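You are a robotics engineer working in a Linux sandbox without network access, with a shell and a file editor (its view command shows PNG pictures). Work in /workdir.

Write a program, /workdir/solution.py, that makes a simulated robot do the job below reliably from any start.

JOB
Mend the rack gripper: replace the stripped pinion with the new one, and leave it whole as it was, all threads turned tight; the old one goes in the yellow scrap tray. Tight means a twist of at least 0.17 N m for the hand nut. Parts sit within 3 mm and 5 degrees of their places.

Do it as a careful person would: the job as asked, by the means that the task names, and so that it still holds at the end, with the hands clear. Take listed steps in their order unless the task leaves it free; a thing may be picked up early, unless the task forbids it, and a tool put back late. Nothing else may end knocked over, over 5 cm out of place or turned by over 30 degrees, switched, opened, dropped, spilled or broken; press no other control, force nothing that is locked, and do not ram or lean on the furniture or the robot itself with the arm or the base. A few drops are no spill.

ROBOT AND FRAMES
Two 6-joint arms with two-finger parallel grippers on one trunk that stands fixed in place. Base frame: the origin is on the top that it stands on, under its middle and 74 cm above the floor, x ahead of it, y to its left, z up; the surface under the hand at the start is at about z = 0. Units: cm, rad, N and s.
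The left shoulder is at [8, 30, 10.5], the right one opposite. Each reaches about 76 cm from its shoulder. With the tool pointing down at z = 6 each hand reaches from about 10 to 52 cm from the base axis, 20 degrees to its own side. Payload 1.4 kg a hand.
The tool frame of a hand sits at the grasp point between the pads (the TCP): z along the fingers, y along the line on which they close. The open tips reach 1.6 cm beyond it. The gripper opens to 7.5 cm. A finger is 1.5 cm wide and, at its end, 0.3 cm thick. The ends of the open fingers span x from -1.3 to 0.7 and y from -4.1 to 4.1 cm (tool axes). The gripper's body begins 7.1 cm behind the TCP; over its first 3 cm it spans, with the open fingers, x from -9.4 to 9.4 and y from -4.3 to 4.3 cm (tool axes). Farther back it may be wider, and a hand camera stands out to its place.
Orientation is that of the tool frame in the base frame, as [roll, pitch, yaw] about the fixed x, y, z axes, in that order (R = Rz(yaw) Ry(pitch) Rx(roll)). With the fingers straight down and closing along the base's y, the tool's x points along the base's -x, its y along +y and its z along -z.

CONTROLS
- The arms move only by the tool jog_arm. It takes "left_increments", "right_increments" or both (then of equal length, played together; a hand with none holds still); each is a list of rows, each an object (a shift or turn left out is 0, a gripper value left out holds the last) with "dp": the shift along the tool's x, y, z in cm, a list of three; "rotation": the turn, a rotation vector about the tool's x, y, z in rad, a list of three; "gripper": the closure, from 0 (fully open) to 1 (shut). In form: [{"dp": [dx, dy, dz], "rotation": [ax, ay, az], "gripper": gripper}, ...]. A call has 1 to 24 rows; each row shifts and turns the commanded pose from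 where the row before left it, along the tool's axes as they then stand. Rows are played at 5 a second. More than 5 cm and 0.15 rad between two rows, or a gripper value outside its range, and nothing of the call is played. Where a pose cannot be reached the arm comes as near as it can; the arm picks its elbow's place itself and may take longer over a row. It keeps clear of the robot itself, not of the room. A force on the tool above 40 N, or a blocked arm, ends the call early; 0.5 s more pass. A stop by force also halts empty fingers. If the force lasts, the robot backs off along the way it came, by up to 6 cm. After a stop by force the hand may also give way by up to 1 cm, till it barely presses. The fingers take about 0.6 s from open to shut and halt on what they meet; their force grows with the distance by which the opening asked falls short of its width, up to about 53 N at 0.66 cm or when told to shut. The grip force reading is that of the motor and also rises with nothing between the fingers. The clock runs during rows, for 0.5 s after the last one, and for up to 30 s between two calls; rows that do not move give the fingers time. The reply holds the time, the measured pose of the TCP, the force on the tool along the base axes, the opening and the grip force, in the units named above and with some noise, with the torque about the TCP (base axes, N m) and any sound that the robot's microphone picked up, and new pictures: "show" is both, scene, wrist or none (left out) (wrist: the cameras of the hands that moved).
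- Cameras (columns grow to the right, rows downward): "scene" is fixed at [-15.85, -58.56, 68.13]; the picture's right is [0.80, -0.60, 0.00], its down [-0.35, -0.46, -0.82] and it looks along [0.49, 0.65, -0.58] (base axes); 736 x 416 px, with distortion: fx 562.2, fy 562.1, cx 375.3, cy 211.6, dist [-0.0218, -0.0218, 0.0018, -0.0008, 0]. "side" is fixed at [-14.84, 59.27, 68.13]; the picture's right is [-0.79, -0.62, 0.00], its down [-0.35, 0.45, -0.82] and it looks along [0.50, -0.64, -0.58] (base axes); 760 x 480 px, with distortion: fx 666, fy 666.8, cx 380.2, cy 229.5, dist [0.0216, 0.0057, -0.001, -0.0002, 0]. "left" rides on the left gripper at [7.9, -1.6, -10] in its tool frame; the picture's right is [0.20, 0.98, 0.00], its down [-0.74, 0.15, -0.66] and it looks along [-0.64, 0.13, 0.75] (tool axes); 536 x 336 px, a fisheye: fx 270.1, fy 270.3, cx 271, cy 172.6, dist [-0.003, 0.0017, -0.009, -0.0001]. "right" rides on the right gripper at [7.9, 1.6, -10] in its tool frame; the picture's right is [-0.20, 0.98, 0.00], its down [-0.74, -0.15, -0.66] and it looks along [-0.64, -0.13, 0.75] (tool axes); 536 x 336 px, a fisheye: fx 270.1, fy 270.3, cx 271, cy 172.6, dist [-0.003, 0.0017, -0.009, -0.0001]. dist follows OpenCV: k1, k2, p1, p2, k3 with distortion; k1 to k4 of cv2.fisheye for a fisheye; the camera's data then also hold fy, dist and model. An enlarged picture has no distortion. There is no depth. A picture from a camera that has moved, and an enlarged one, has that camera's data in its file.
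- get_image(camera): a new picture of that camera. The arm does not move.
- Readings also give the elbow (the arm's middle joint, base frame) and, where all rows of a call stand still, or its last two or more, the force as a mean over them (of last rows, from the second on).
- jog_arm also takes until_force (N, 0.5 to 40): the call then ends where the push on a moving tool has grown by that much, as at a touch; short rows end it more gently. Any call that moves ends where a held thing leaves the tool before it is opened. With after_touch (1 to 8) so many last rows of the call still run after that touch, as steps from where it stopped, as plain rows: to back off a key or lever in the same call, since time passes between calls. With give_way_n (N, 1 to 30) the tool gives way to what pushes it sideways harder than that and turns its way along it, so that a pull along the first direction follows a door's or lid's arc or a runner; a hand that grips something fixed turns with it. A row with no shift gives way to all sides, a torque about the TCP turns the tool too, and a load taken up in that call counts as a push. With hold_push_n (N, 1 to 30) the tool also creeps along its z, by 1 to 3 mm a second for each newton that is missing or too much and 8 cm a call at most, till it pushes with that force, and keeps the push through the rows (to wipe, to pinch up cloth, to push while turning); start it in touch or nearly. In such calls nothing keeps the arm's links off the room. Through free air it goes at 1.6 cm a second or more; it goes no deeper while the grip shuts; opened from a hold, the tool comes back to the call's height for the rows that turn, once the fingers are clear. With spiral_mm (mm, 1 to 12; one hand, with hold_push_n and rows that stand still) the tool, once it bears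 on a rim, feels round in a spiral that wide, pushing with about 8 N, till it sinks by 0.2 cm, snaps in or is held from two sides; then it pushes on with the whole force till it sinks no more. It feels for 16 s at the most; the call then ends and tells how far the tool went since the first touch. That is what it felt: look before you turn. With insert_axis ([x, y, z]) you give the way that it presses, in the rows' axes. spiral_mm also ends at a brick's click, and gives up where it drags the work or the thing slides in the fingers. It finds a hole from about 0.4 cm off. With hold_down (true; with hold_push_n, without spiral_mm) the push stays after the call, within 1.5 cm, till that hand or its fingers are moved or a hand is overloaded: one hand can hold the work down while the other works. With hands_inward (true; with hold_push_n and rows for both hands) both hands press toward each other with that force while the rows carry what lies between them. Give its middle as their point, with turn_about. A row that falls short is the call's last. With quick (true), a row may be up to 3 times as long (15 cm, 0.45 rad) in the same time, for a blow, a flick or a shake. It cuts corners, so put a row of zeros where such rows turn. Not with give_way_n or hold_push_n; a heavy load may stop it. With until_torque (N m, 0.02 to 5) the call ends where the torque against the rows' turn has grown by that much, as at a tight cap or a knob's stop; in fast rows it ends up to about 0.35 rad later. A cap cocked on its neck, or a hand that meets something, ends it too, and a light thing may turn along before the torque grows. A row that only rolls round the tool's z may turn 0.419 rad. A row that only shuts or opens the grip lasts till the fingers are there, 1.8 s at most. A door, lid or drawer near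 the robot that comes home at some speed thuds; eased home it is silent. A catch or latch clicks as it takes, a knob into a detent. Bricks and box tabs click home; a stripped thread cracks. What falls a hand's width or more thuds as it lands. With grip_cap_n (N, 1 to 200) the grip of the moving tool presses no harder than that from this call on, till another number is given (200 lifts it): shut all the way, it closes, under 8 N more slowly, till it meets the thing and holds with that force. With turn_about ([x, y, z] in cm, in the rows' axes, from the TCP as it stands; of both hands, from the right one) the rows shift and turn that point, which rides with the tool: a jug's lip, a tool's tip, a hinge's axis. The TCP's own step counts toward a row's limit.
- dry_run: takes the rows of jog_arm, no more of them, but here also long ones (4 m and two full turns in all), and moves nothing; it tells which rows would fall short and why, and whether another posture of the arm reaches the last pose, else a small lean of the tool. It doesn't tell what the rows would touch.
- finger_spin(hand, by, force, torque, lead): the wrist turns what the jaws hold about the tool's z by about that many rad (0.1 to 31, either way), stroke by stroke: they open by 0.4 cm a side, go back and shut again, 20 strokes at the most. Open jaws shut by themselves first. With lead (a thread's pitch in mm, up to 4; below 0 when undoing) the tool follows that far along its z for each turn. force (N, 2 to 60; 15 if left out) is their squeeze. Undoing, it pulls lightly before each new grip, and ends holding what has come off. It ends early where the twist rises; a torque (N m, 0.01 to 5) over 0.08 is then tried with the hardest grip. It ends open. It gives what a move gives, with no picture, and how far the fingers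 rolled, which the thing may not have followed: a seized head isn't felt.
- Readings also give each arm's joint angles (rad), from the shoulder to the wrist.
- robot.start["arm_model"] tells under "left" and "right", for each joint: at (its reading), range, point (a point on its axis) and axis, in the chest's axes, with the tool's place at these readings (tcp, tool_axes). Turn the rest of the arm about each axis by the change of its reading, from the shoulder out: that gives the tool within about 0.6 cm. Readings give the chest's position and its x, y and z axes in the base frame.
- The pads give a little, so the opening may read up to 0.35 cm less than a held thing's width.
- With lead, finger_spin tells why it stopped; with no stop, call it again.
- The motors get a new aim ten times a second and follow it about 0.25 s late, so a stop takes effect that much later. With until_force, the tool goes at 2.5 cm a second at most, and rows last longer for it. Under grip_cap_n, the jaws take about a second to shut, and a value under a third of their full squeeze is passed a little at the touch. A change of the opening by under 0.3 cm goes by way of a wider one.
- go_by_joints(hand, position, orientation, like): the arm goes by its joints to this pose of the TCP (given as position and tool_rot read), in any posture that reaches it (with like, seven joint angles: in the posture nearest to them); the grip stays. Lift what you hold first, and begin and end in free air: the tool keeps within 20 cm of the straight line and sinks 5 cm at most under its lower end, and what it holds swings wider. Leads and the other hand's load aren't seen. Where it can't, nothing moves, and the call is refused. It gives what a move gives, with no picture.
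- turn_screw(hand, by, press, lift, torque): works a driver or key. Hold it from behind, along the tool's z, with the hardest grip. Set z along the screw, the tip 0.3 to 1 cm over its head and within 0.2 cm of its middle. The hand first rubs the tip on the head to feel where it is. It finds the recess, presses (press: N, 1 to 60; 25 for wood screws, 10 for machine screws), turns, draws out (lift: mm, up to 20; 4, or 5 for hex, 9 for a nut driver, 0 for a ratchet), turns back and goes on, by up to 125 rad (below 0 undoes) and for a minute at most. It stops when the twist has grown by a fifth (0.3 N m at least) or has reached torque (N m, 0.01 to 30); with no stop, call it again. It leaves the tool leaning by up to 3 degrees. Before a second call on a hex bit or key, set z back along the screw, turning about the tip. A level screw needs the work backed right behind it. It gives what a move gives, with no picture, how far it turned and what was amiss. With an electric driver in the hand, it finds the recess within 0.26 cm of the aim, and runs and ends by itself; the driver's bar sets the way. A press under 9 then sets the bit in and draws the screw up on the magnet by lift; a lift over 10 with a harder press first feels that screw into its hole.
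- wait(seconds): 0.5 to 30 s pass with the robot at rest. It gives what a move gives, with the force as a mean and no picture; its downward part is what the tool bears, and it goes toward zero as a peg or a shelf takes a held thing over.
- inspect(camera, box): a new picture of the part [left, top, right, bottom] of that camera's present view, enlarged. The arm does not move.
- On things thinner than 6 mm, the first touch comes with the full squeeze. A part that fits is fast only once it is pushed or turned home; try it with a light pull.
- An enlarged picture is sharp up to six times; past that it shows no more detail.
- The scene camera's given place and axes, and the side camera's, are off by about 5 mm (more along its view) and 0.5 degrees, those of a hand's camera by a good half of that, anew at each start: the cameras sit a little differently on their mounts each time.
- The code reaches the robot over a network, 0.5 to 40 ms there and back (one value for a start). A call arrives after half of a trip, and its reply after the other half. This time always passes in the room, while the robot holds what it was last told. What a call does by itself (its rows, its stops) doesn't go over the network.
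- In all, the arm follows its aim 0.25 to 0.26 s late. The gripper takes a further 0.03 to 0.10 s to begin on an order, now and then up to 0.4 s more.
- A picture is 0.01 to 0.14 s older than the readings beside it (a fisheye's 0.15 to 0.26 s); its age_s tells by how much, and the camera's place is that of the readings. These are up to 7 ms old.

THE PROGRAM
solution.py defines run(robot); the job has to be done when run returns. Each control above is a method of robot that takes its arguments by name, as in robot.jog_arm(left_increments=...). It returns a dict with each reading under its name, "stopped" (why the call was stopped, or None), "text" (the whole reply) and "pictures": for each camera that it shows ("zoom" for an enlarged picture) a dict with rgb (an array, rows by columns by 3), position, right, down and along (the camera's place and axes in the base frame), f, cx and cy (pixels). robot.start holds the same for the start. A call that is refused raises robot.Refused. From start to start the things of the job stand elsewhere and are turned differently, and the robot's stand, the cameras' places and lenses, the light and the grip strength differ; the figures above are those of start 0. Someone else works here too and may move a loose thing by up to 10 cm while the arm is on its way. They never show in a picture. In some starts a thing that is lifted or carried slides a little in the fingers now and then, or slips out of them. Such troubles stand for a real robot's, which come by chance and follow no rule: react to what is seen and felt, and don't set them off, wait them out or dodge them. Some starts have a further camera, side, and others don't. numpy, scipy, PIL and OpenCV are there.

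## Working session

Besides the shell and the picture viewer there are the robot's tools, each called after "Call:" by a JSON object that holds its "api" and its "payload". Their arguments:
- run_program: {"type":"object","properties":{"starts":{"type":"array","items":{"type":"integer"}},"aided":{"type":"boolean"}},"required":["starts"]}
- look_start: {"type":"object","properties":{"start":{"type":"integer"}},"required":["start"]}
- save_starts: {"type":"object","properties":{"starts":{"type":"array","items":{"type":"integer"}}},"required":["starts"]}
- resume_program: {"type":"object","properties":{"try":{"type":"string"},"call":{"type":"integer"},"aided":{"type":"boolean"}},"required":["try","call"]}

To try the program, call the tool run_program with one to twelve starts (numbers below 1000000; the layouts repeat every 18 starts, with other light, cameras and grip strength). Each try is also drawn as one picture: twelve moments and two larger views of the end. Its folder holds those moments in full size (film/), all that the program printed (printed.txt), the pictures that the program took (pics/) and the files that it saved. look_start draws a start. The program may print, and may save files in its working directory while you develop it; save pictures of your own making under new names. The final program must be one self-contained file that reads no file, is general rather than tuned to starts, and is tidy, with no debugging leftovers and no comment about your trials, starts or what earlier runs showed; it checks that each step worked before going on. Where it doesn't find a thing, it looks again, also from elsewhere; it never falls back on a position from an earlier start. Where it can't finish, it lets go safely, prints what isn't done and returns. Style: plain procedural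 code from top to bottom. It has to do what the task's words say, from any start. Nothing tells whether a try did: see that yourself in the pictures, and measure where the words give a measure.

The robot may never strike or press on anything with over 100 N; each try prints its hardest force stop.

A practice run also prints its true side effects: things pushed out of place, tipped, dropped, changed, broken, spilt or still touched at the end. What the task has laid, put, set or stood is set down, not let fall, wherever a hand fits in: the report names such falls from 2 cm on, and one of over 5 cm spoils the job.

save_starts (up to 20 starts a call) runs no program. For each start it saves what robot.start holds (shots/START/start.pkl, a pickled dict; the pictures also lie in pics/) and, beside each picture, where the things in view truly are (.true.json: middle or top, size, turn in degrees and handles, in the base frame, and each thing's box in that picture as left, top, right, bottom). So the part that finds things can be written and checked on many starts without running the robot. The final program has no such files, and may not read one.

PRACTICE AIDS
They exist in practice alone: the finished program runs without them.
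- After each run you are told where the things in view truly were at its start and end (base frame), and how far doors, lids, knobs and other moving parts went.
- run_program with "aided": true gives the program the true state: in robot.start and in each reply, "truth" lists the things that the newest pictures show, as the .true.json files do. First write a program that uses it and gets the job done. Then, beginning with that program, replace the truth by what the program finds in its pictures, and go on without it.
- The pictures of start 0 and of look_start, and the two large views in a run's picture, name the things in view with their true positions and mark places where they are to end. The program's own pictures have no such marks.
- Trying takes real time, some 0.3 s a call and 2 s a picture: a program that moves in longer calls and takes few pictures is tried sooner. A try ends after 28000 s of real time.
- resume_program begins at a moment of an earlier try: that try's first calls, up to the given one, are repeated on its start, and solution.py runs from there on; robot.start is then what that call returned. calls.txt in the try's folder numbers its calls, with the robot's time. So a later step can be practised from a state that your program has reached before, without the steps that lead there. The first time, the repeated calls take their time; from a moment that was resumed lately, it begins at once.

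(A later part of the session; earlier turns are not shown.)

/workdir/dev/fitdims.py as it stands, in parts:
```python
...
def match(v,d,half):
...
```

Call:
{"api": "run_program", "payload": {"starts": [136,137,138,139,140,141,142,143,144,145,146,147], "aided": false}}

```text
start 136: the program ran to its end; ended at 694 s after 327 calls; force stops 0; side effects: none; picture: runs/047_start136/film.png
truly, at the start (base frame, cm): finger rack middle [29.7, 6.8, 7.0], turned -90.0 degrees; finger rack middle [28.3, 3.2, 7.0], turned 90.0 degrees; new pinion middle [30.2, 21.1, 1.2], turned 64.0 degrees; gear cover middle [29.0, 5.0, 5.6], turned -90.0 degrees; hand nut middle [25.7, 5.0, 6.6], turned -90.0 degrees; hand nut middle [32.3, 5.0, 6.6], turned -90.0 degrees; stripped pinion middle [29.0, 5.0, 5.3], turned -90.0 degrees; yellow scrap tray top [21.6, -21.4, 0.4], turned -82.0 degrees; scrap tray middle [21.6, -21.4, 1.5], turned -82.0 degrees; leaflet middle [50.8, 6.1, 13.3], turned -97.0 degrees; gripper housing middle [29.0, 5.0, 3.6], turned -90.0 degrees; parts bin middle [62.0, -47.0, 6.3], turned -94.0 degrees; steel parts dish middle [63.0, 55.0, 2.1], turned -90.0 degrees
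truly, at the end (base frame, cm): finger rack middle [29.7, 6.8, 7.0], turned -90.0 degrees; finger rack middle [28.4, 3.2, 7.0], turned 90.0 degrees; new pinion middle [29.1, 5.1, 5.3], turned 115.0 degrees; gear cover middle [29.1, 5.1, 5.6], turned -90.0 degrees; hand nut middle [25.7, 5.1, 6.6], turned -100.0 degrees; hand nut middle [32.3, 5.0, 6.6], turned -157.0 degrees; stripped pinion middle [21.6, -21.6, 1.6], turned -92.0 degrees; yellow scrap tray top [21.6, -21.4, 0.4], turned -82.0 degrees; scrap tray middle [21.6, -21.4, 1.5], turned -82.0 degrees; gripper housing middle [29.0, 5.0, 3.6], turned -90.0 degrees; leaflet middle [50.8, 6.1, 13.3], turned -97.0 degrees; parts bin middle [62.0, -47.0, 6.3], turned -94.0 degrees
Done.

start 137: the program ran to its end; ended at 688 s after 344 calls; force stops 0; side effects: none; picture: runs/047_start137/film.png
truly, at the start (base frame, cm): finger rack middle [29.7, 11.8, 7.0], turned -90.0 degrees; finger rack middle [28.3, 8.2, 7.0], turned 90.0 degrees; new pinion middle [28.7, -4.9, 1.2], turned -47.0 degrees; gear cover middle [29.0, 10.0, 5.6], turned -90.0 degrees; hand nut middle [25.7, 10.0, 6.6], turned -90.0 degrees; hand nut middle [32.3, 10.0, 6.6], turned -90.0 degrees; stripped pinion middle [29.0, 10.0, 5.3], turned -90.0 degrees; yellow scrap tray top [32.1, -17.1, 0.4], turned -56.0 degrees; leaflet middle [51.1, 23.1, 13.3], turned -97.0 degrees; scrap tray middle [32.1, -17.1, 1.5], turned -56.0 degrees; gripper housing middle [29.0, 10.0, 3.6], turned -90.0 degrees; parts bin middle [62.0, -42.0, 6.3], turned -94.0 degrees; steel parts dish middle [63.0, 60.0, 2.1], turned -90.0 degrees
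truly, at the end (base frame, cm): finger rack middle [29.7, 11.9, 7.0], turned -90.0 degrees; finger rack middle [28.3, 8.2, 7.0], turned 90.0 degrees; new pinion middle [29.1, 10.1, 5.3], turned 64.0 degrees; gear cover middle [29.1, 10.1, 5.6], turned -90.0 degrees; hand nut middle [25.7, 10.0, 6.6], turned -93.0 degrees; hand nut middle [32.3, 10.0, 6.6], turned -155.0 degrees; stripped pinion middle [32.3, -17.6, 1.6], turned -141.0 degrees; yellow scrap tray top [32.2, -17.1, 0.4], turned -56.0 degrees; scrap tray middle [32.2, -17.1, 1.5], turned -56.0 degrees; gripper housing middle [29.0, 10.0, 3.6], turned -90.0 degrees; leaflet middle [51.1, 23.1, 13.3], turned -97.0 degrees; parts bin middle [62.0, -42.0, 6.3], turned -94.0 degrees
Trouble: the left arm did not get there: stopped in row 9 (left hand): the held thing left the tool; the commanded pose is now the measured one
Trouble: the near nut slipped out of the fingers
Done.

start 138: the program ran to its end; ended at 741 s after 368 calls; force stops 0; side effects: none; picture: runs/047_start138/film.png
truly, at the start (base frame, cm): finger rack middle [29.7, 6.8, 7.0], turned -90.0 degrees; finger rack middle [28.3, 3.2, 7.0], turned 90.0 degrees; new pinion middle [39.1, 16.2, 1.2], turned 125.0 degrees; gear cover middle [29.0, 5.0, 5.6], turned -90.0 degrees; hand nut middle [25.7, 5.0, 6.6], turned -90.0 degrees; hand nut middle [32.3, 5.0, 6.6], turned -90.0 degrees; stripped pinion middle [29.0, 5.0, 5.3], turned -90.0 degrees; yellow scrap tray top [26.2, -14.4, 0.4], turned -65.0 degrees; scrap tray middle [26.2, -14.4, 1.5], turned -65.0 degrees; leaflet middle [57.4, 13.3, 13.3], turned -79.0 degrees; gripper housing middle [29.0, 5.0, 3.6], turned -90.0 degrees; parts bin middle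 [62.0, -47.0, 6.3], turned -94.0 degrees; steel parts dish middle [63.0, 55.0, 2.1], turned -90.0 degrees
truly, at the end (base frame, cm): finger rack middle [29.8, 6.9, 7.0], turned -90.0 degrees; finger rack middle [28.3, 3.2, 7.0], turned 90.0 degrees; new pinion middle [29.0, 5.0, 5.3], turned 171.0 degrees; gear cover middle [29.1, 5.1, 5.6], turned -90.0 degrees; hand nut middle [25.7, 5.0, 6.6], turned 63.0 degrees; hand nut middle [32.3, 5.0, 6.6], turned -159.0 degrees; stripped pinion middle [26.4, -14.9, 1.6], turned -89.0 degrees; yellow scrap tray top [26.2, -14.4, 0.4], turned -65.0 degrees; scrap tray middle [26.2, -14.4, 1.5], turned -65.0 degrees; gripper housing middle [29.0, 5.0, 3.6], turned -90.0 degrees; leaflet middle [57.4, 13.3, 13.3], turned -79.0 degrees; parts bin middle [62.0, -47.0, 6.3], turned -94.0 degrees
Done.

start 139: the program ran to its end; ended at 679 s after 325 calls; force stops 0; side effects: none; picture: runs/047_start139/film.png
truly, at the start (base frame, cm): finger rack middle [29.7, 6.8, 7.0], turned -90.0 degrees; finger rack middle [28.3, 3.2, 7.0], turned 90.0 degrees; new pinion middle [29.1, 23.7, 1.2], turned -11.0 degrees; gear cover middle [29.0, 5.0, 5.6], turned -90.0 degrees; hand nut middle [25.7, 5.0, 6.6], turned -90.0 degrees; hand nut middle [32.3, 5.0, 6.6], turned -90.0 degrees; stripped pinion middle [29.0, 5.0, 5.3], turned -90.0 degrees; yellow scrap tray top [18.9, -17.3, 0.4], turned -75.0 degrees; scrap tray middle [18.9, -17.3, 1.5], turned -75.0 degrees; gripper housing middle [29.0, 5.0, 3.6], turned -90.0 degrees; parts bin middle [62.0, -47.0, 6.3], turned -94.0 degrees; leaflet middle [62.6, -2.1, 13.3], turned -88.0 degrees; steel parts dish middle [63.0, 55.0, 2.1], turned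 -90.0 degrees
truly, at the end (base frame, cm): finger rack middle [29.7, 6.9, 7.0], turned -90.0 degrees; finger rack middle [28.3, 3.2, 7.0], turned 90.0 degrees; new pinion middle [29.0, 5.0, 5.3], turned 40.0 degrees; gear cover middle [29.1, 5.0, 5.6], turned -90.0 degrees; hand nut middle [25.7, 5.0, 6.6], turned -45.0 degrees; hand nut middle [32.3, 5.0, 6.6], turned -79.0 degrees; stripped pinion middle [19.9, -17.1, 1.6], turned -93.0 degrees; yellow scrap tray top [18.9, -17.3, 0.4], turned -75.0 degrees; scrap tray middle [18.9, -17.3, 1.5], turned -75.0 degrees; gripper housing middle [29.0, 5.0, 3.6], turned -90.0 degrees; parts bin middle [62.0, -47.0, 6.3], turned -94.0 degrees
Done.

start 140: the program ran to its end; ended at 742 s after 361 calls; force stops 0; side effects: none; picture: runs/047_start140/film.png
truly, at the start (base frame, cm): finger rack middle [29.7, 11.8, 7.0], turned -90.0 degrees; finger rack middle [28.3, 8.2, 7.0], turned 90.0 degrees; new pinion middle [13.8, 10.0, 1.2], turned 110.0 degrees; gear cover middle [29.0, 10.0, 5.6], turned -90.0 degrees; hand nut middle [25.7, 10.0, 6.6], turned -90.0 degrees; hand nut middle [32.3, 10.0, 6.6], turned -90.0 degrees; stripped pinion middle [29.0, 10.0, 5.3], turned -90.0 degrees; yellow scrap tray top [24.0, -15.8, 0.4], turned -126.0 degrees; leaflet middle [48.2, 15.8, 13.3], turned -84.0 degrees; gripper housing middle [29.0, 10.0, 3.6], turned -90.0 degrees; scrap tray middle [24.0, -15.8, 1.5], turned -126.0 degrees; parts bin middle [62.0, -42.0, 6.3], turned -94.0 degrees
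truly, at the end (base frame, cm): finger rack middle [29.7, 12.0, 7.0], turned -90.0 degrees; finger rack middle [28.3, 8.3, 7.0], turned 90.0 degrees; new pinion middle [29.0, 10.1, 5.3], turned 169.0 degrees; gear cover middle [29.1, 10.1, 5.6], turned -90.0 degrees; hand nut middle [25.7, 10.0, 6.6], turned 115.0 degrees; hand nut middle [32.3, 10.0, 6.6], turned -49.0 degrees; stripped pinion middle [24.4, -15.9, 1.6], turned -142.0 degrees; yellow scrap tray top [24.0, -15.8, 0.4], turned -126.0 degrees; scrap tray middle [24.0, -15.8, 1.5], turned -126.0 degrees; gripper housing middle [29.0, 10.0, 3.6], turned -90.0 degrees; leaflet middle [48.2, 15.8, 13.3], turned -84.0 degrees; parts bin middle [62.0, -42.0, 6.3], turned -94.0 degrees
Done.

start 141: the program ran to its end; ended at 683 s after 331 calls; force stops 0; side effects: none; picture: runs/047_start141/film.png
truly, at the start (base frame, cm): finger rack middle [24.7, 6.8, 7.0], turned -90.0 degrees; finger rack middle [23.3, 3.2, 7.0], turned 90.0 degrees; new pinion middle [10.5, 3.8, 1.2], turned -121.0 degrees; gear cover middle [24.0, 5.0, 5.6], turned -90.0 degrees; hand nut middle [20.7, 5.0, 6.6], turned -90.0 degrees; hand nut middle [27.3, 5.0, 6.6], turned -90.0 degrees; stripped pinion middle [24.0, 5.0, 5.3], turned -90.0 degrees; yellow scrap tray top [15.7, -12.6, 0.4], turned -64.0 degrees; leaflet middle [50.2, 14.3, 13.3], turned -99.0 degrees; parts bin middle [57.0, -47.0, 6.3], turned -94.0 degrees; gripper housing middle [24.0, 5.0, 3.6], turned -90.0 degrees; scrap tray middle [15.7, -12.6, 1.5], turned -64.0 degrees; steel parts dish middle [58.0, 55.0, 2.1], turned -90.0 degrees
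truly, at the end (base frame, cm): finger rack middle [24.7, 6.9, 7.0], turned -90.0 degrees; finger rack middle [23.3, 3.2, 7.0], turned 90.0 degrees; new pinion middle [24.0, 5.0, 5.3], turned -60.0 degrees; gear cover middle [24.1, 5.1, 5.6], turned -90.0 degrees; hand nut middle [20.7, 5.0, 6.6], turned 108.0 degrees; hand nut middle [27.3, 5.0, 6.6], turned -121.0 degrees; stripped pinion middle [16.4, -12.0, 1.6], turned -91.0 degrees; yellow scrap tray top [15.7, -12.6, 0.4], turned -64.0 degrees; scrap tray middle [15.7, -12.6, 1.5], turned -64.0 degrees; gripper housing middle [24.0, 5.0, 3.6], turned -90.0 degrees; leaflet middle [50.2, 14.3, 13.3], turned -99.0 degrees; parts bin middle [57.0, -47.0, 6.3], turned -94.0 degrees; steel parts dish middle [58.0, 55.0, 2.1], turned -90.0 degrees
Done.

start 142: the program ran to its end; ended at 2016 s after 712 calls; force stops 0; side effects: none; picture: runs/047_start142/film.png
truly, at the start (base frame, cm): finger rack middle [29.7, -3.2, 7.0], turned -90.0 degrees; finger rack middle [28.3, -6.8, 7.0], turned 90.0 degrees; new pinion middle [36.8, 10.1, 1.2], turned -26.0 degrees; gear cover middle [29.0, -5.0, 5.6], turned -90.0 degrees; hand nut middle [25.7, -5.0, 6.6], turned -90.0 degrees; hand nut middle [32.3, -5.0, 6.6], turned -90.0 degrees; stripped pinion middle [29.0, -5.0, 5.3], turned -90.0 degrees; yellow scrap tray top [38.4, -30.8, 0.4], turned -77.0 degrees; scrap tray middle [38.4, -30.8, 1.5], turned -77.0 degrees; gripper housing middle [29.0, -5.0, 3.6], turned -90.0 degrees; steel parts dish middle [63.0, 45.0, 2.1], turned -90.0 degrees; leaflet middle [56.7, 1.5, 13.3], turned -74.0 degrees; parts bin middle [62.0, -57.0, 6.3], turned -94.0 degrees
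truly, at the end (base frame, cm): finger rack middle [29.8, -3.6, 7.0], turned -91.0 degrees; finger rack middle [28.3, -6.3, 7.0], turned 89.0 degrees; new pinion middle [29.1, -4.9, 5.3], turned -9.0 degrees; gear cover middle [29.1, -5.0, 5.6], turned -91.0 degrees; hand nut middle [25.8, -4.9, 6.6], turned -67.0 degrees; hand nut middle [32.3, -5.0, 6.6], turned 104.0 degrees; stripped pinion middle [38.6, -30.6, 1.6], turned -90.0 degrees; yellow scrap tray top [38.4, -30.8, 0.4], turned -77.0 degrees; scrap tray middle [38.4, -30.8, 1.5], turned -77.0 degrees; gripper housing middle [29.0, -4.9, 3.6], turned -91.0 degrees; steel parts dish middle [63.0, 45.0, 2.1], turned -90.0 degrees; leaflet middle [56.7, 1.5, 13.3], turned -74.0 degrees
Trouble: the near nut slipped out of the fingers
Trouble: the fingers have no proper hold of the near nut
Trouble: the near nut does not get tight
Trouble: the near nut does not get tight
Trouble: the near nut does not get tight
Trouble: the near nut does not get tight
Trouble: the near nut does not get tight
Trouble: the near nut does not get tight
Trouble: the near nut does not get tight
Trouble: the near nut does not get tight
Trouble: the near nut does not get tight
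Not done: screw on the near nut, leave the racks as they were

start 143: the program ran to its end; ended at 740 s after 365 calls; force stops 0; side effects: none; picture: runs/047_start143/film.png
truly, at the start (base frame, cm): finger rack middle [24.7, 11.8, 7.0], turned -90.0 degrees; finger rack middle [23.3, 8.2, 7.0], turned 90.0 degrees; new pinion middle [8.9, 0.6, 1.2], turned -100.0 degrees; gear cover middle [24.0, 10.0, 5.6], turned -90.0 degrees; hand nut middle [20.7, 10.0, 6.6], turned -90.0 degrees; hand nut middle [27.3, 10.0, 6.6], turned -90.0 degrees; stripped pinion middle [24.0, 10.0, 5.3], turned -90.0 degrees; yellow scrap tray top [20.9, -12.0, 0.4], turned -125.0 degrees; parts bin middle [57.0, -42.0, 6.3], turned -94.0 degrees; gripper housing middle [24.0, 10.0, 3.6], turned -90.0 degrees; scrap tray middle [20.9, -12.0, 1.5], turned -125.0 degrees; leaflet middle [51.2, 1.6, 13.3], turned -75.0 degrees; steel parts dish middle [58.0, 60.0, 2.1], turned -90.0 degrees
truly, at the end (base frame, cm): finger rack middle [24.7, 11.9, 7.0], turned -90.0 degrees; finger rack middle [23.3, 8.2, 7.0], turned 90.0 degrees; new pinion middle [24.0, 10.0, 5.3], turned -60.0 degrees; gear cover middle [24.1, 10.1, 5.6], turned -90.0 degrees; hand nut middle [20.7, 10.0, 6.6], turned 36.0 degrees; hand nut middle [27.3, 10.0, 6.6], turned 49.0 degrees; stripped pinion middle [20.8, -11.9, 1.6], turned -117.0 degrees; yellow scrap tray top [20.9, -12.0, 0.4], turned -125.0 degrees; gripper housing middle [24.0, 10.0, 3.6], turned -90.0 degrees; scrap tray middle [20.9, -12.0, 1.5], turned -125.0 degrees; parts bin middle [57.0, -42.0, 6.3], turned -94.0 degrees; leaflet middle [51.2, 1.6, 13.3], turned -75.0 degrees
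Done.

start 144: the program ran to its end; ended at 714 s after 345 calls; force stops 0; side effects: none; picture: runs/047_start144/film.png
truly, at the start (base frame, cm): finger rack middle [29.7, 6.8, 7.0], turned -90.0 degrees; finger rack middle [28.3, 3.2, 7.0], turned 90.0 degrees; new pinion middle [31.1, 22.9, 1.2], turned -179.0 degrees; gear cover middle [29.0, 5.0, 5.6], turned -90.0 degrees; hand nut middle [25.7, 5.0, 6.6], turned -90.0 degrees; hand nut middle [32.3, 5.0, 6.6], turned -90.0 degrees; stripped pinion middle [29.0, 5.0, 5.3], turned -90.0 degrees; yellow scrap tray top [40.2, -21.9, 0.4], turned -51.0 degrees; scrap tray middle [40.2, -21.9, 1.5], turned -51.0 degrees; leaflet middle [49.6, 12.3, 13.3], turned -92.0 degrees; gripper housing middle [29.0, 5.0, 3.6], turned -90.0 degrees; parts bin middle [62.0, -47.0, 6.3], turned -94.0 degrees; steel parts dish middle [63.0, 55.0, 2.1], turned -90.0 degrees
truly, at the end (base frame, cm): finger rack middle [29.7, 6.8, 7.0], turned -90.0 degrees; finger rack middle [28.3, 3.2, 7.0], turned 90.0 degrees; new pinion middle [29.1, 5.0, 5.3], turned -142.0 degrees; gear cover middle [29.1, 5.0, 5.6], turned -90.0 degrees; hand nut middle [25.7, 5.0, 6.6], turned -87.0 degrees; hand nut middle [32.3, 5.0, 6.6], turned -92.0 degrees; stripped pinion middle [40.2, -21.9, 1.6], turned -91.0 degrees; yellow scrap tray top [40.2, -21.9, 0.4], turned -51.0 degrees; scrap tray middle [40.2, -21.9, 1.5], turned -51.0 degrees; gripper housing middle [29.0, 5.0, 3.6], turned -90.0 degrees; leaflet middle [49.6, 12.3, 13.3], turned -92.0 degrees; parts bin middle [62.0, -47.0, 6.3], turned -94.0 degrees
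Done.

start 145: the program ran to its end; ended at 648 s after 332 calls; force stops 0; side effects: none; picture: runs/047_start145/film.png
truly, at the start (base frame, cm): finger rack middle [24.7, -3.2, 7.0], turned -90.0 degrees; finger rack middle [23.3, -6.8, 7.0], turned 90.0 degrees; new pinion middle [35.0, -2.5, 1.2], turned -37.0 degrees; gear cover middle [24.0, -5.0, 5.6], turned -90.0 degrees; hand nut middle [20.7, -5.0, 6.6], turned -90.0 degrees; hand nut middle [27.3, -5.0, 6.6], turned -90.0 degrees; stripped pinion middle [24.0, -5.0, 5.3], turned -90.0 degrees; yellow scrap tray top [30.2, -26.9, 0.4], turned -94.0 degrees; scrap tray middle [30.2, -26.9, 1.5], turned -94.0 degrees; steel parts dish middle [58.0, 45.0, 2.1], turned -90.0 degrees; leaflet middle [53.7, -4.2, 13.3], turned -88.0 degrees; gripper housing middle [24.0, -5.0, 3.6], turned -90.0 degrees; parts bin middle [57.0, -57.0, 6.3], turned -94.0 degrees
truly, at the end (base frame, cm): finger rack middle [24.7, -3.2, 7.0], turned -90.0 degrees; finger rack middle [23.3, -6.8, 7.0], turned 90.0 degrees; new pinion middle [24.1, -5.0, 5.3], turned -90.0 degrees; gear cover middle [24.0, -5.0, 5.6], turned -91.0 degrees; hand nut middle [20.7, -5.0, 6.6], turned -136.0 degrees; hand nut middle [27.3, -5.0, 6.6], turned 57.0 degrees; stripped pinion middle [30.5, -27.1, 1.6], turned -90.0 degrees; yellow scrap tray top [30.2, -26.9, 0.4], turned -94.0 degrees; scrap tray middle [30.2, -26.9, 1.5], turned -94.0 degrees; gripper housing middle [24.0, -5.0, 3.6], turned -90.0 degrees; steel parts dish middle [58.0, 45.0, 2.1], turned -90.0 degrees; leaflet middle [53.7, -4.2, 13.3], turned -88.0 degrees; parts bin middle [57.0, -57.0, 6.3], turned -94.0 degrees
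Done.

start 146: the program ran to its end; ended at 680 s after 337 calls; force stops 0; side effects: none; picture: runs/047_start146/film.png
truly, at the start (base frame, cm): finger rack middle [29.7, 6.8, 7.0], turned -90.0 degrees; finger rack middle [28.3, 3.2, 7.0], turned 90.0 degrees; new pinion middle [18.5, 20.0, 1.2], turned -143.0 degrees; gear cover middle [29.0, 5.0, 5.6], turned -90.0 degrees; hand nut middle [25.7, 5.0, 6.6], turned -90.0 degrees; hand nut middle [32.3, 5.0, 6.6], turned -90.0 degrees; stripped pinion middle [29.0, 5.0, 5.3], turned -90.0 degrees; yellow scrap tray top [16.7, -17.2, 0.4], turned -67.0 degrees; gripper housing middle [29.0, 5.0, 3.6], turned -90.0 degrees; scrap tray middle [16.7, -17.2, 1.5], turned -67.0 degrees; parts bin middle [62.0, -47.0, 6.3], turned -94.0 degrees; leaflet middle [51.1, -1.7, 13.3], turned -93.0 degrees; steel parts dish middle [63.0, 55.0, 2.1], turned -90.0 degrees
truly, at the end (base frame, cm): finger rack middle [29.8, 6.9, 7.0], turned -90.0 degrees; finger rack middle [28.3, 3.1, 7.0], turned 90.0 degrees; new pinion middle [29.0, 5.0, 5.3], turned -137.0 degrees; gear cover middle [29.1, 5.0, 5.6], turned -90.0 degrees; hand nut middle [25.7, 4.9, 6.6], turned 68.0 degrees; hand nut middle [32.3, 4.9, 6.6], turned -159.0 degrees; stripped pinion middle [17.2, -17.1, 1.6], turned -93.0 degrees; yellow scrap tray top [16.7, -17.2, 0.4], turned -67.0 degrees; scrap tray middle [16.7, -17.2, 1.5], turned -67.0 degrees; gripper housing middle [29.0, 4.9, 3.6], turned -90.0 degrees; leaflet middle [51.1, -1.7, 13.3], turned -93.0 degrees; parts bin middle [62.0, -47.0, 6.3], turned -94.0 degrees
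Done.

start 147: the program ran to its end; ended at 479 s after 315 calls; force stops 0; side effects: grp pinion is still touched; picture: runs/047_start147/film.png
truly, at the start (base frame, cm): finger rack middle [24.7, 1.8, 7.0], turned -90.0 degrees; finger rack middle [23.3, -1.8, 7.0], turned 90.0 degrees; new pinion middle [0.7, 19.0, 1.2], turned 170.0 degrees; gear cover middle [24.0, 0.0, 5.6], turned -90.0 degrees; hand nut middle [20.7, 0.0, 6.6], turned -90.0 degrees; hand nut middle [27.3, 0.0, 6.6], turned -90.0 degrees; stripped pinion middle [24.0, 0.0, 5.3], turned -90.0 degrees; yellow scrap tray top [18.4, -20.3, 0.4], turned -79.0 degrees; scrap tray middle [18.4, -20.3, 1.5], turned -79.0 degrees; leaflet middle [46.1, -11.8, 13.3], turned -90.0 degrees; steel parts dish middle [58.0, 50.0, 2.1], turned -90.0 degrees; gripper housing middle [24.0, 0.0, 3.6], turned -90.0 degrees; parts bin middle [57.0, -52.0, 6.3], turned -94.0 degrees
truly, at the end (base frame, cm): finger rack middle [24.7, 1.8, 7.0], turned -90.0 degrees; finger rack middle [23.3, -1.8, 7.0], turned 90.0 degrees; new pinion middle [6.9, 13.6, 8.6], turned 123.0 degrees; gear cover middle [25.9, 16.5, 0.4], turned -90.0 degrees; hand nut middle [14.6, 0.3, 0.7], turned -27.0 degrees; hand nut middle [14.8, 5.6, 0.7], turned -46.0 degrees; stripped pinion middle [18.7, -20.8, 1.6], turned -16.0 degrees; yellow scrap tray top [18.4, -20.3, 0.4], turned -79.0 degrees; scrap tray middle [18.4, -20.3, 1.5], turned -79.0 degrees; gripper housing middle [24.0, 0.0, 3.6], turned -90.0 degrees; leaflet middle [46.1, -11.8, 13.3], turned -90.0 degrees; parts bin middle [57.0, -52.0, 6.3], turned -94.0 degrees
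Trouble: the left arm did not get there: out of reach
Trouble: the left arm did not get there: out of reach
Trouble: the left arm did not get there: out of reach
Trouble: the left arm did not get there: out of reach
Trouble: the left arm did not get there: out of reach
Trouble: the left arm did not get there: out of reach
Trouble: the left arm did not get there: out of reach
Trouble: the left arm did not get there: out of reach
Trouble: the left arm did not get there: out of reach
Trouble: the left arm did not get there: out of reach
Trouble: the left arm did not get there: out of reach
Trouble: the left arm did not get there: out of reach
Trouble: the left arm did not get there: out of reach
Trouble: the left arm did not get there: out of reach
Trouble: the left arm did not get there: out of reach
Trouble: the left arm did not get there: out of reach
Trouble: the left arm did not get there: out of reach
Trouble: the left arm did not get there: out of reach
Trouble: the left arm did not get there: out of reach
Trouble: the left arm did not get there: out of reach
Trouble: the left arm did not get there: out of reach
Trouble: the left arm did not get there: out of reach
Trouble: the left arm did not get there: out of reach
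Trouble: the left arm did not get there: out of reach
Trouble: the left arm did not get there: out of reach
Trouble: the left arm did not get there: out of reach
Trouble: the left arm did not get there: out of reach
Trouble: the left arm did not get there: out of reach
Trouble: the left arm did not get there: out of reach
Trouble: the left arm did not get there: out of reach
Not done: fit the new pinion, fit the cover, screw on the far nut, screw on the near nut, leave the racks as they were, take the hands away
```

View /workdir/runs/047_start147/film.png

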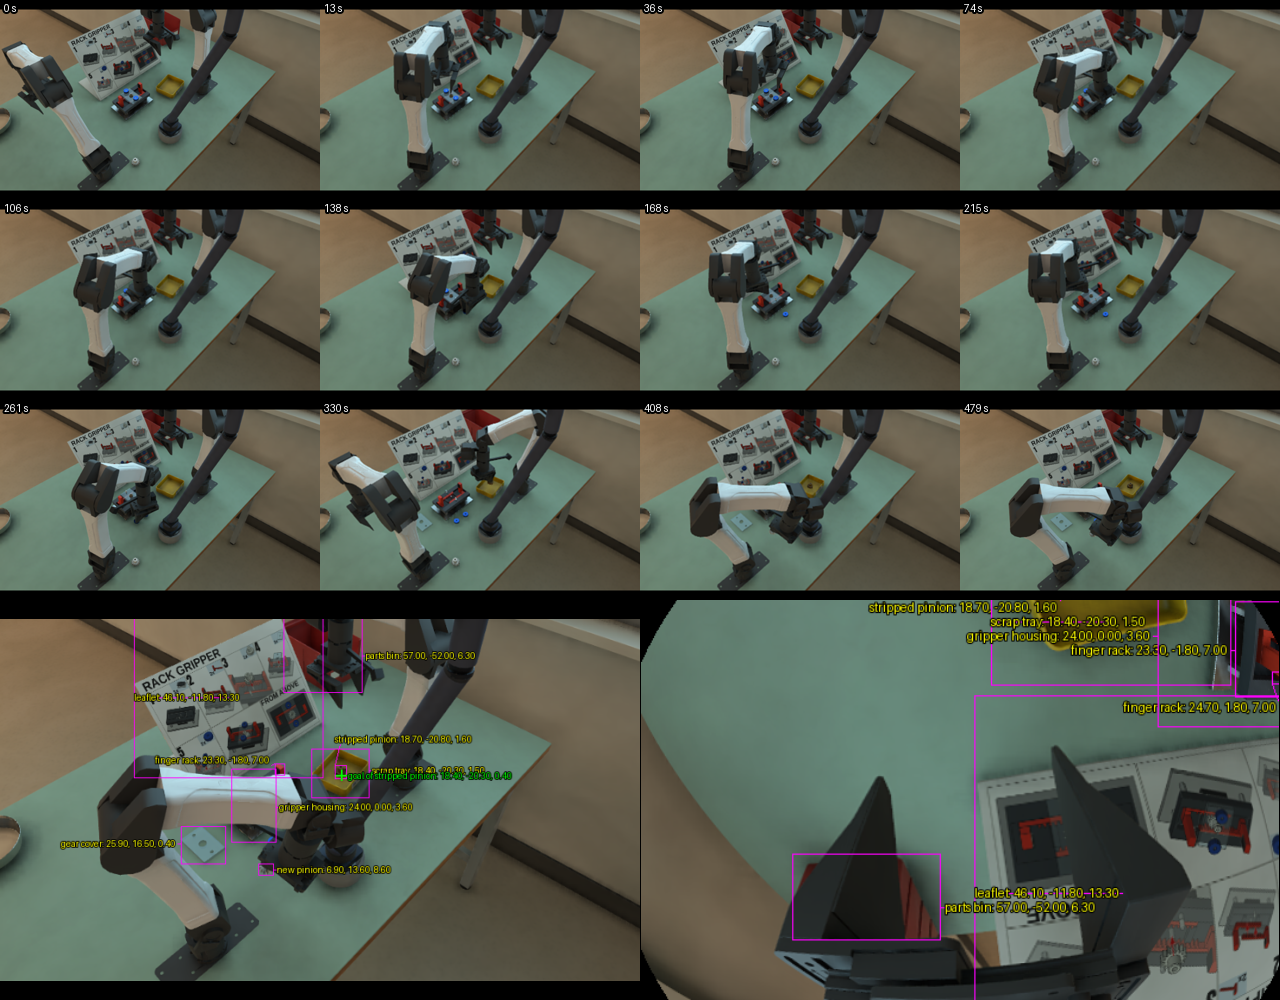

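```bash
cd /workdir; ls runs/047_start147 runs/047_start142; awk '{printf "%s:%s:%s ", $1,$2,substr($4,1,3)} END{print ""}' runs/047_start147/calls.txt | tr ' ' '\n' | tail -n +170 | tr '\n' ' '; echo; ls runs/047_start147/pics | tail -12; echo; awk '{printf "%s:%d:%s ", $1,$2,substr($4,1,3)} END{print ""}' runs/047_start142/calls.txt | tr ' ' '\n' | sed -n 255,400p | tr '\n' ' '; ls runs/047_start142/pics | grep -v json | tail -62 | tr '\n' ' '
```

```text
runs/047_start142:
calls.txt
film
film.png
pics
printed.txt
solution.py

runs/047_start147:
calls.txt
film
film.png
pics
printed.txt
solution.py
170:340.2:jog 171:340.2:ins 172:340.6:get 173:344.8:jog 174:345.9:jog 175:346.0:ins 176:347.1:dry 177:347.6:dry 178:347.9:dry 179:348.4:dry 180:348.7:dry 181:348.9:dry 182:349.3:dry 183:349.5:dry 184:349.8:dry 185:355.2:jog 186:356.4:jog 187:357.3:jog 188:357.7:dry 189:358.4:dry 190:358.6:dry 191:359.0:dry 192:359.3:dry 193:359.5:dry 194:359.9:dry 195:360.4:dry 196:360.9:dry 197:361.4:dry 198:361.8:dry 199:362.0:dry 200:367.4:jog 201:370.3:jog 202:370.3:ins 203:370.7:dry 204:376.1:jog 205:376.1:ins 206:378.4:jog 207:378.4:ins 208:380.6:jog 209:382.0:jog 210:383.1:jog 211:387.5:jog 212:388.3:jog 213:389.0:jog 214:389.7:jog 215:390.4:jog 216:391.2:jog 217:391.9:jog 218:392.6:jog 219:393.3:jog 220:394.3:jog 221:395.0:jog 222:396.1:jog 223:397.6:jog 224:399.9:jog 225:401.2:jog 226:402.4:dry 227:402.6:dry 228:402.7:dry 229:402.9:dry 230:403.2:dry 231:403.6:dry 232:403.8:dry 233:404.0:dry 234:404.3:dry 235:404.5:dry 236:404.7:dry 237:404.9:dry 238:405.0:dry 239:405.2:dry 240:405.4:dry 241:405.7:dry 242:405.9:dry 243:406.1:dry 244:406.4:dry 245:406.6:dry 246:406.8:dry 247:407.0:dry 248:407.1:dry 249:407.3:dry 250:407.6:dry 251:407.9:dry 252:408.1:dry 253:408.4:dry 254:408.6:dry 255:408.7:dry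 256:409.5:jog 257:410.3:dry 258:410.5:dry 259:410.8:dry 260:411.0:dry 261:411.2:dry 262:411.4:dry 263:411.7:dry 264:411.8:dry 265:412.2:dry 266:412.4:dry 267:412.6:dry 268:412.9:dry 269:413.1:dry 270:413.5:dry 271:413.8:dry 272:414.1:dry 273:414.2:dry 274:415.4:jog 275:416.6:jog 276:419.8:jog 277:425.1:jog 278:426.2:jog 279:430.2:jog 280:435.2:jog 281:440.5:jog 282:441.7:jog 283:443.1:jog 284:444.5:jog 285:446.0:jog 286:446.9:dry 287:447.1:dry 288:447.3:dry 289:447.5:dry 290:447.6:dry 291:447.9:dry 292:448.1:dry 293:448.9:jog 294:449.8:dry 295:450.0:dry 296:450.3:dry 297:450.6:dry 298:450.9:dry 299:451.4:dry 300:451.6:dry 301:452.0:dry 302:452.3:dry 303:452.5:dry 304:452.8:dry 305:453.1:dry 306:453.4:dry 307:453.6:dry 308:453.8:dry 309:454.6:jog 310:459.1:jog 311:464.1:jog 312:465.2:jog 313:468.6:jog 314:473.7:jog 315:479.0:jog  
202_zoom.json
202_zoom.png
203_right.json
203_right.png
206_zoom.json
206_zoom.png
235_zoom.json
235_zoom.png
238_zoom.json
238_zoom.png
240_zoom.json
240_zoom.png

255:454:jog 256:456:jog 257:456:ins 258:458:jog 259:458:ins 260:460:jog 261:461:jog 262:462:jog 263:467:jog 264:467:ins 265:471:ins 266:477:jog 267:477:ins 268:479:ins 269:481:jog 270:481:ins 271:484:ins 272:485:jog 273:487:jog 274:492:jog 275:496:jog 276:502:jog 277:506:jog 278:512:jog 279:516:jog 280:521:jog 281:526:jog 282:531:jog 283:535:jog 284:541:jog 285:545:jog 286:551:jog 287:555:jog 288:561:jog 289:565:jog 290:570:jog 291:575:jog 292:576:jog 293:577:jog 294:578:jog 295:579:jog 296:580:jog 297:581:jog 298:582:jog 299:583:jog 300:584:jog 301:585:jog 302:585:ins 303:587:ins 304:593:jog 305:593:ins 306:597:jog 307:597:ins 308:599:jog 309:600:jog 310:601:jog 311:605:jog 312:605:ins 313:611:jog 314:611:ins 315:614:ins 316:617:jog 317:617:ins 318:619:ins 319:622:jog 320:623:jog 321:626:jog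 322:630:jog 323:634:jog 324:635:jog 325:636:jog 326:637:jog 327:642:jog 328:642:ins 329:647:jog 330:647:ins 331:652:jog 332:652:ins 333:656:jog 334:658:jog 335:662:jog 336:666:jog 337:670:jog 338:674:jog 339:678:jog 340:681:jog 341:686:jog 342:689:jog 343:694:jog 344:697:jog 345:702:jog 346:706:jog 347:710:jog 348:714:jog 349:718:jog 350:722:jog 351:726:jog 352:730:jog 353:734:jog 354:738:jog 355:742:jog 356:746:jog 357:750:jog 358:753:jog 359:758:jog 360:761:jog 361:766:jog 362:769:jog 363:774:jog 364:777:jog 365:782:jog 366:783:jog 367:785:jog 368:786:jog 369:791:jog 370:792:jog 371:792:ins 372:797:jog 373:799:jog 374:804:jog 375:807:jog 376:812:jog 377:815:jog 378:820:jog 379:823:jog 380:828:jog 381:831:jog 382:836:jog 383:839:jog 384:844:jog 385:847:jog 386:852:jog 387:855:jog 388:859:jog 389:863:jog 390:867:jog 391:871:jog 392:875:jog 393:879:jog 394:883:jog 395:887:jog 396:891:jog 397:895:jog 398:899:jog 399:902:jog 400:907:jog 259_zoom.png 260_zoom.png 268_zoom.png 270_zoom.png 275_zoom.png 278_zoom.png 279_zoom.png 281_zoom.png 282_zoom.png 289_zoom.png 290_zoom.png 294_zoom.png 297_zoom.png 302_zoom.png 303_zoom.png 305_zoom.png 306_zoom.png 308_zoom.png 309_zoom.png 344_zoom.png 345_zoom.png 347_zoom.png 349_zoom.png 355_zoom.png 357_zoom.png 358_zoom.png 360_zoom.png 361_zoom.png 372_zoom.png 374_zoom.png 376_zoom.png 419_zoom.png 461_zoom.png 463_zoom.png 505_zoom.png 506_zoom.png 508_zoom.png 509_zoom.png 550_zoom.png 551_zoom.png 553_zoom.png 554_zoom.png 595_zoom.png 596_zoom.png 598_zoom.png 599_zoom.png 601_zoom.png 602_zoom.png 643_zoom.png 644_zoom.png 646_zoom.png 647_zoom.png 650_zoom.png 651_zoom.png 691_zoom.png 692_zoom.png 694_zoom.png 695_zoom.png 736_zoom.png 737_zoom.png 739_zoom.png 740_zoom.png 
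```

```bash
cd /workdir; python - <<'E'
import cv2,numpy as np,json
def sheet(run,names,out):
    ims=[]
    for n in names:
        im=cv2.imread(f'runs/{run}/pics/{n}_zoom.png');s=330/max(im.shape[:2]);im=cv2.resize(im,None,fx=s,fy=s)
        c=np.zeros((330,330,3),'u1');c[:im.shape[0],:im.shape[1]]=im;cv2.putText(c,str(n),(5,20),0,.7,(0,255,255),2);ims.append(c)
    while len(ims)%4:ims.append(ims[0]*0)
    cv2.imwrite(out,np.vstack([np.hstack(ims[i:i+4]) for i in range(0,len(ims),4)]))
sheet('047_start142',[344,345,347,349,355,357,358,360,361,372,374,376],'dev/look142.png')
E
cat runs/047_start147/pics/240_zoom.json; grep -l "" runs/0*_start{3,21,39,57,75,93,111}/printed.txt 2>/dev/null | tail -8 | while read f; do echo $f $(wc -l <$f) $(tail -1 $f | cut -c1-60); done
```

```text
{"position": [0.14, 21.16, 16.4], "right": [0.8841, -0.467, 0.014], "down": [-0.4244, -0.7903, 0.4421], "along": [-0.1954, -0.3969, -0.8969], "f": 1596.1, "cx": 286.9, "cy": 606.6, "age_s": 0.232}runs/028_start111/printed.txt 5 right hand would fall short: row 1, 2, 3, 4, 5, 6, 7, 8, 9,
runs/030_start111/printed.txt 11 False
runs/031_start111/printed.txt 3 True
runs/032_start111/printed.txt 2 True
runs/033_start111/printed.txt 43 chest axes: [[1.0, 0.0, 0.0], [0.0, 1.0, 0.0], [0.0, 0.0, 1.
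runs/034_start111/printed.txt 1 True
runs/035_start111/printed.txt 2 True
runs/036_start111/printed.txt 1 True
```

View /workdir/dev/look142.png

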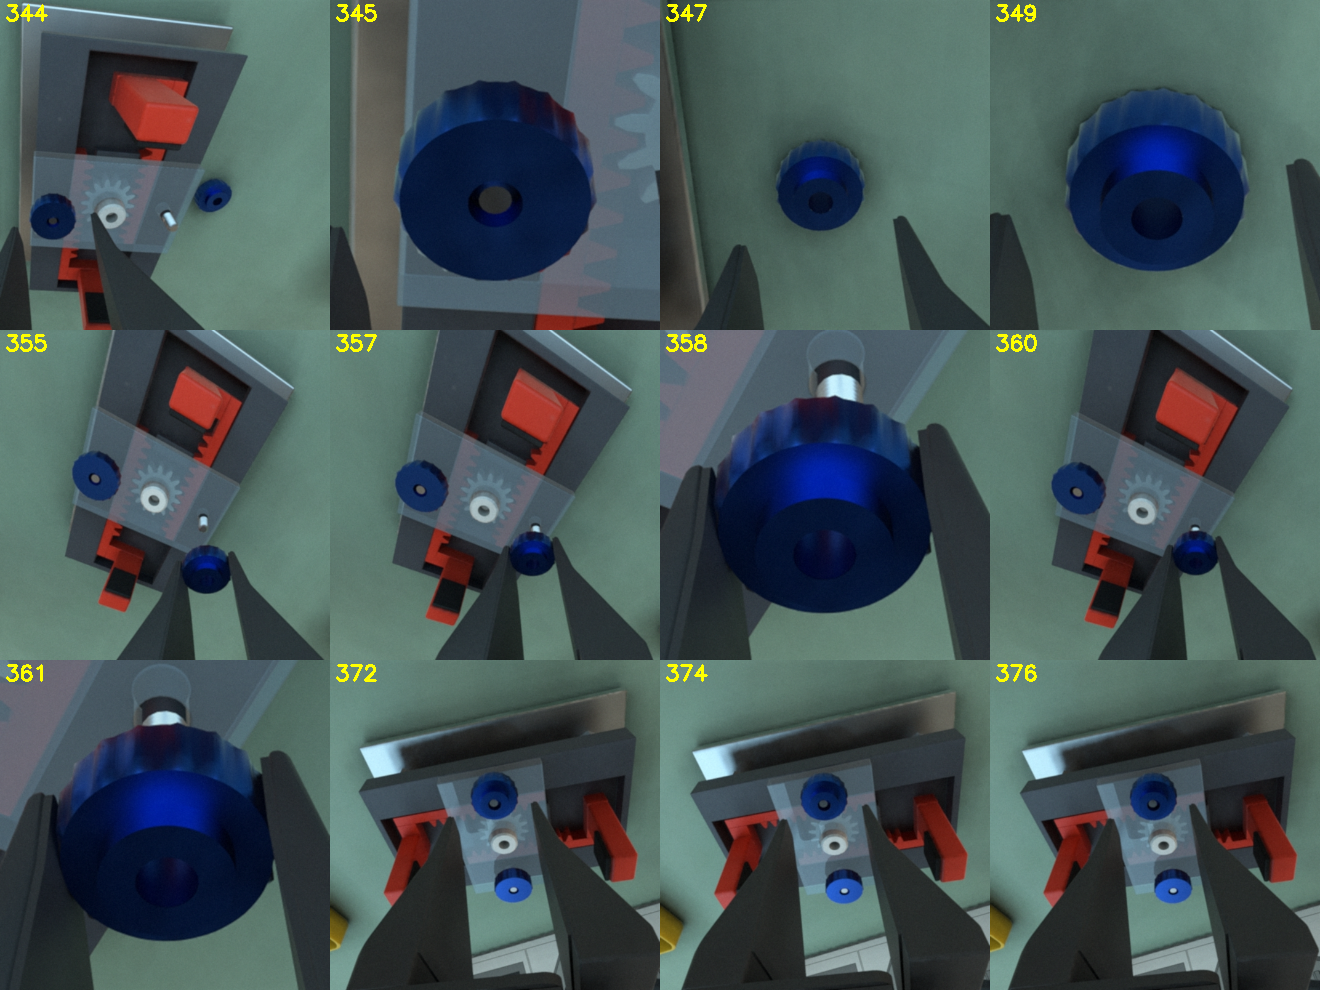

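```bash
cd /workdir; sed -n '/^def visible_edges/,/^def colour_mask/p' dev/p3_vision.py | head -130; cat > dev/t_list.py <<'E'
import sys,pickle,glob,re; sys.path.insert(0,'/workdir/dev')
import sol,numpy as np
out=[]
for log in sorted(glob.glob('/workdir/runs/0[234]*/log.txt')):
    for l in open(log):
        m=re.match(r'\s*(\d+)\s+\d+\s+sight (\w+) \w+ nut True q([\d.]+) c[\d.]+ \[([^\]]*)\].* t([\d.]+) true (.*)',l)
        if m:
            p=np.array(m[4].split(),float);ts=[(np.linalg.norm(np.array(eval(a))[:2]-p[:2]),int(t)) for a,t in re.findall(r'(\[[^\]]*\]) y-?\d+ t(\d+)',m[6])]
            if ts and min(ts)[0]<2.5 and (min(ts)[1]<8 or min(ts)[1]>172):out.append((log[:-7]+'f%03d.pkl'%int(m[1]),m[2],min(ts)[1],float(m[5]),p[2]))
import os
out=[o for o in out if os.path.exists(o[0])]
pickle.dump(out,open('/workdir/dev/nuts.pkl','wb'));print(len(out),[(o[0][14:],o[1],o[3]) for o in out if o[2]>90])
E
python dev/t_list.py
```

```text
def visible_edges(picture, T, shape):
    """The edge samples that are in the picture and not behind the shape itself or one of the picture's screens."""
    edges, solids = shape
    points = carry(T, edges[:, :3])
    seen = ~hidden(points, picture["pose"][:3, 3], [carry(T, solid) for solid in solids] + picture["screens"])
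    return edges[seen & within(picture, project(picture, points))]


def nearest_edges(picture, pixels, normals, reach):
    """How far along its normal each pixel is from a colour edge, and how strong that edge is."""
    steps = np.arange(-reach - 2, reach + 2.01, 0.5)
    profile = 0
    for aside in (-1.2, 0, 1.2):
        spots = (pixels + aside * normals[:, ::-1] * [-1, 1])[:, None] + steps[:, None] * normals[:, None]
        profile = profile + cv2.remap(picture["tones"], spots.astype(np.float32), None, cv2.INTER_LINEAR,
                                      borderMode=cv2.BORDER_REPLICATE) / 3
    slope = 2 * length(gaussian_filter1d(profile, 1.5, axis=1, order=1))
    peak = np.zeros(slope.shape, bool)
    peak[:, 4:-4] = (slope[:, 4:-4] >= slope[:, 3:-5]) & (slope[:, 4:-4] > slope[:, 5:-3])
    merit = peak * np.sqrt(slope) * np.exp(-(steps / reach) ** 2)
    best = np.clip(merit.argmax(1), 1, len(steps) - 2)
    before, top, after = (slope[np.arange(len(best)), best + k] for k in (-1, 0, 1))
    offset = steps[best] + np.clip(0.25 * (before - after) / np.minimum(before - 2 * top + after, -1e-9), -0.5, 0.5)
    return offset, top * peak.any(1)


def best_guesses(picture, guesses, shape, span):
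    """The guessed poses, each moved level by up to span cm to where it best lies on the picture's edges; best first."""
    eye, middle = picture["pose"], shape[0][:, :3].mean(0)
    scale = picture["f"] / max(carry(inverse(eye) @ guesses[0], middle)[2], 5)
    reach = int(min(span * scale, 200))
    field = np.pad(picture["field"], ((reach, reach), (reach, reach), (0, 0)))
    found = []
    for T in guesses:
        pixels, normals = edge_pixels(picture, T, visible_edges(picture, T, shape))
        score = np.zeros((2 * reach + 1, 2 * reach + 1), np.float32)
        for (u, v), normal in zip(np.round(pixels).astype(int), (normals @ [1, 1j]) ** 2):
            score += field[v:v + 2 * reach + 1, u:u + 2 * reach + 1] @ np.float32([normal.real, normal.imag])
        v, u = np.unravel_index(score.argmax(), score.shape)
        ray = carry(T, middle) - eye[:3, 3]
        moved = ray + eye[:3, :2] @ [u - reach, v - reach] / scale
        found.append((score.max() / (len(pixels) + 30), frame(moved * ray[2] / moved[2] - ray) @ T))
    return [T for _, T in sorted(found, key=lambda pair: -pair[0])]


def fit_shape(picture, T, shape, freedom, reaches=(14, 11, 8, 6, 4, 3, 2.5)):
    """Pull a shape's pose onto the picture's edges; freedom tells how far it may be off along and about its axes.

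    Returns the pose and its quality: the share of its visible edges that the picture bears out, with most weight on
    the direction in which that share is least.
    """
    guess, firmness = T, 0.5 / np.square(freedom)
    for reach in reaches:
        edges = visible_edges(picture, T, shape)
        if len(edges) < 20:
            return T, 0.0
        pixels, normals = edge_pixels(picture, T, edges)
        offset, strength = nearest_edges(picture, pixels, normals, reach)
        found = pixels + offset[:, None] * normals

        def misses(pose):
            return ((project(picture, carry(pose, edges[:, :3])) - found) * normals).sum(1)

        for _ in range(3):
            miss = misses(T)
            J = np.array([misses(T @ displaced(np.eye(4), step)) - miss for step in 1e-4 * np.eye(6)]).T / 1e-4
            weight = np.clip((strength - 1) / 6, 0, 1) / (1 + (4 * miss / reach) ** 2)
            strayed = difference(inverse(guess) @ T, np.eye(4))
            step = np.linalg.solve(J.T @ (J * weight[:, None]) + np.diag(firmness),
                                   -J.T @ (weight * miss) - firmness * strayed)
            T = T @ displaced(np.eye(4), step)
    field = cv2.remap(picture["field"], found[None].astype(np.float32), None, cv2.INTER_LINEAR)[0] @ [1, -1j]
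    borne = (np.abs(misses(T)) < 1) & (strength > 1.8) & ((field * (normals @ [1, 1j]) ** 2).real > 0.1)
    weights = np.square(normals @ circle(0, 0, 0, 1, 12)[:6, :2].T)
    shares = borne @ weights / np.maximum(weights.sum(0), len(shape[0]) / 10)
    return T, np.sqrt(shares.min() * shares.mean())


def find_shape(picture, guesses, shape, span, freedom, tries=2):
    """The best fit that starts from one of the guessed poses; a weak one is tried again from all around."""
    starts, best = best_guesses(picture, guesses, shape, span)[:tries], (guesses[0], 0.0)
    for _ in range(3):
        fit = max((fit_shape(picture, T, shape, freedom) for T in starts), key=lambda fit: fit[1])
        if fit[1] <= best[1]:
            break
        best, ray = fit, carry(fit[0], shape[0][:, :3].mean(0)) - picture["pose"][:3, 3]
        if fit[1] > 0.72:
            break
        starts = [frame(stretch * ray) @ fit[0] for stretch in (-0.04, 0, 0.04)]
        starts += [fit[0] @ frame([0, 0, height]) for height in (-0.75, 0.75)]
        if fit[1] < 0.6:
            starts += [fit[0] @ frame(shift) for shift in 0.035 * length(ray) * circle(0, 0, 0, 1, 4)[:, :3]]
    return best


# ---------------------------------------------------------------- colours, seen from above

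def table_colour(picture):
    rgb = picture["rgb"] + 4.0
    red, green, blue = rgb.transpose(2, 0, 1)
    return np.median(rgb[(green > 1.1 * red) & (green > 0.95 * blue) & (green > 45)], 0)


def colour_mask(picture, colour):
315 [('025_start22/f088.pkl', 'left', 0.0), ('025_start22/f328.pkl', 'left', 0.0), ('025_start22/f330.pkl', 'left', 0.0), ('025_start22/f332.pkl', 'left', 0.0), ('025_start22/f341.pkl', 'scene', 179.3), ('025_start22/f345.pkl', 'left', 0.0), ('025_start22/f348.pkl', 'left', 0.0), ('025_start22/f350.pkl', 'left', 0.0), ('025_start32/f058.pkl', 'scene', 0.0), ('025_start32/f062.pkl', 'left', 0.0), ('025_start32/f064.pkl', 'left', 0.0), ('025_start32/f079.pkl', 'left', 0.0), ('041_start0/f128.pkl', 'side', 0.0), ('041_start0/f131.pkl', 'left', 0.0), ('041_start0/f133.pkl', 'left', 0.0), ('041_start0/f159.pkl', 'left', 0.0), ('041_start0/f219.pkl', 'scene', 0.0), ('041_start5/f624.pkl', 'right', 0.0), ('041_start5/f626.pkl', 'right', 0.0), ('041_start5/f628.pkl', 'right', 0.0)]
```

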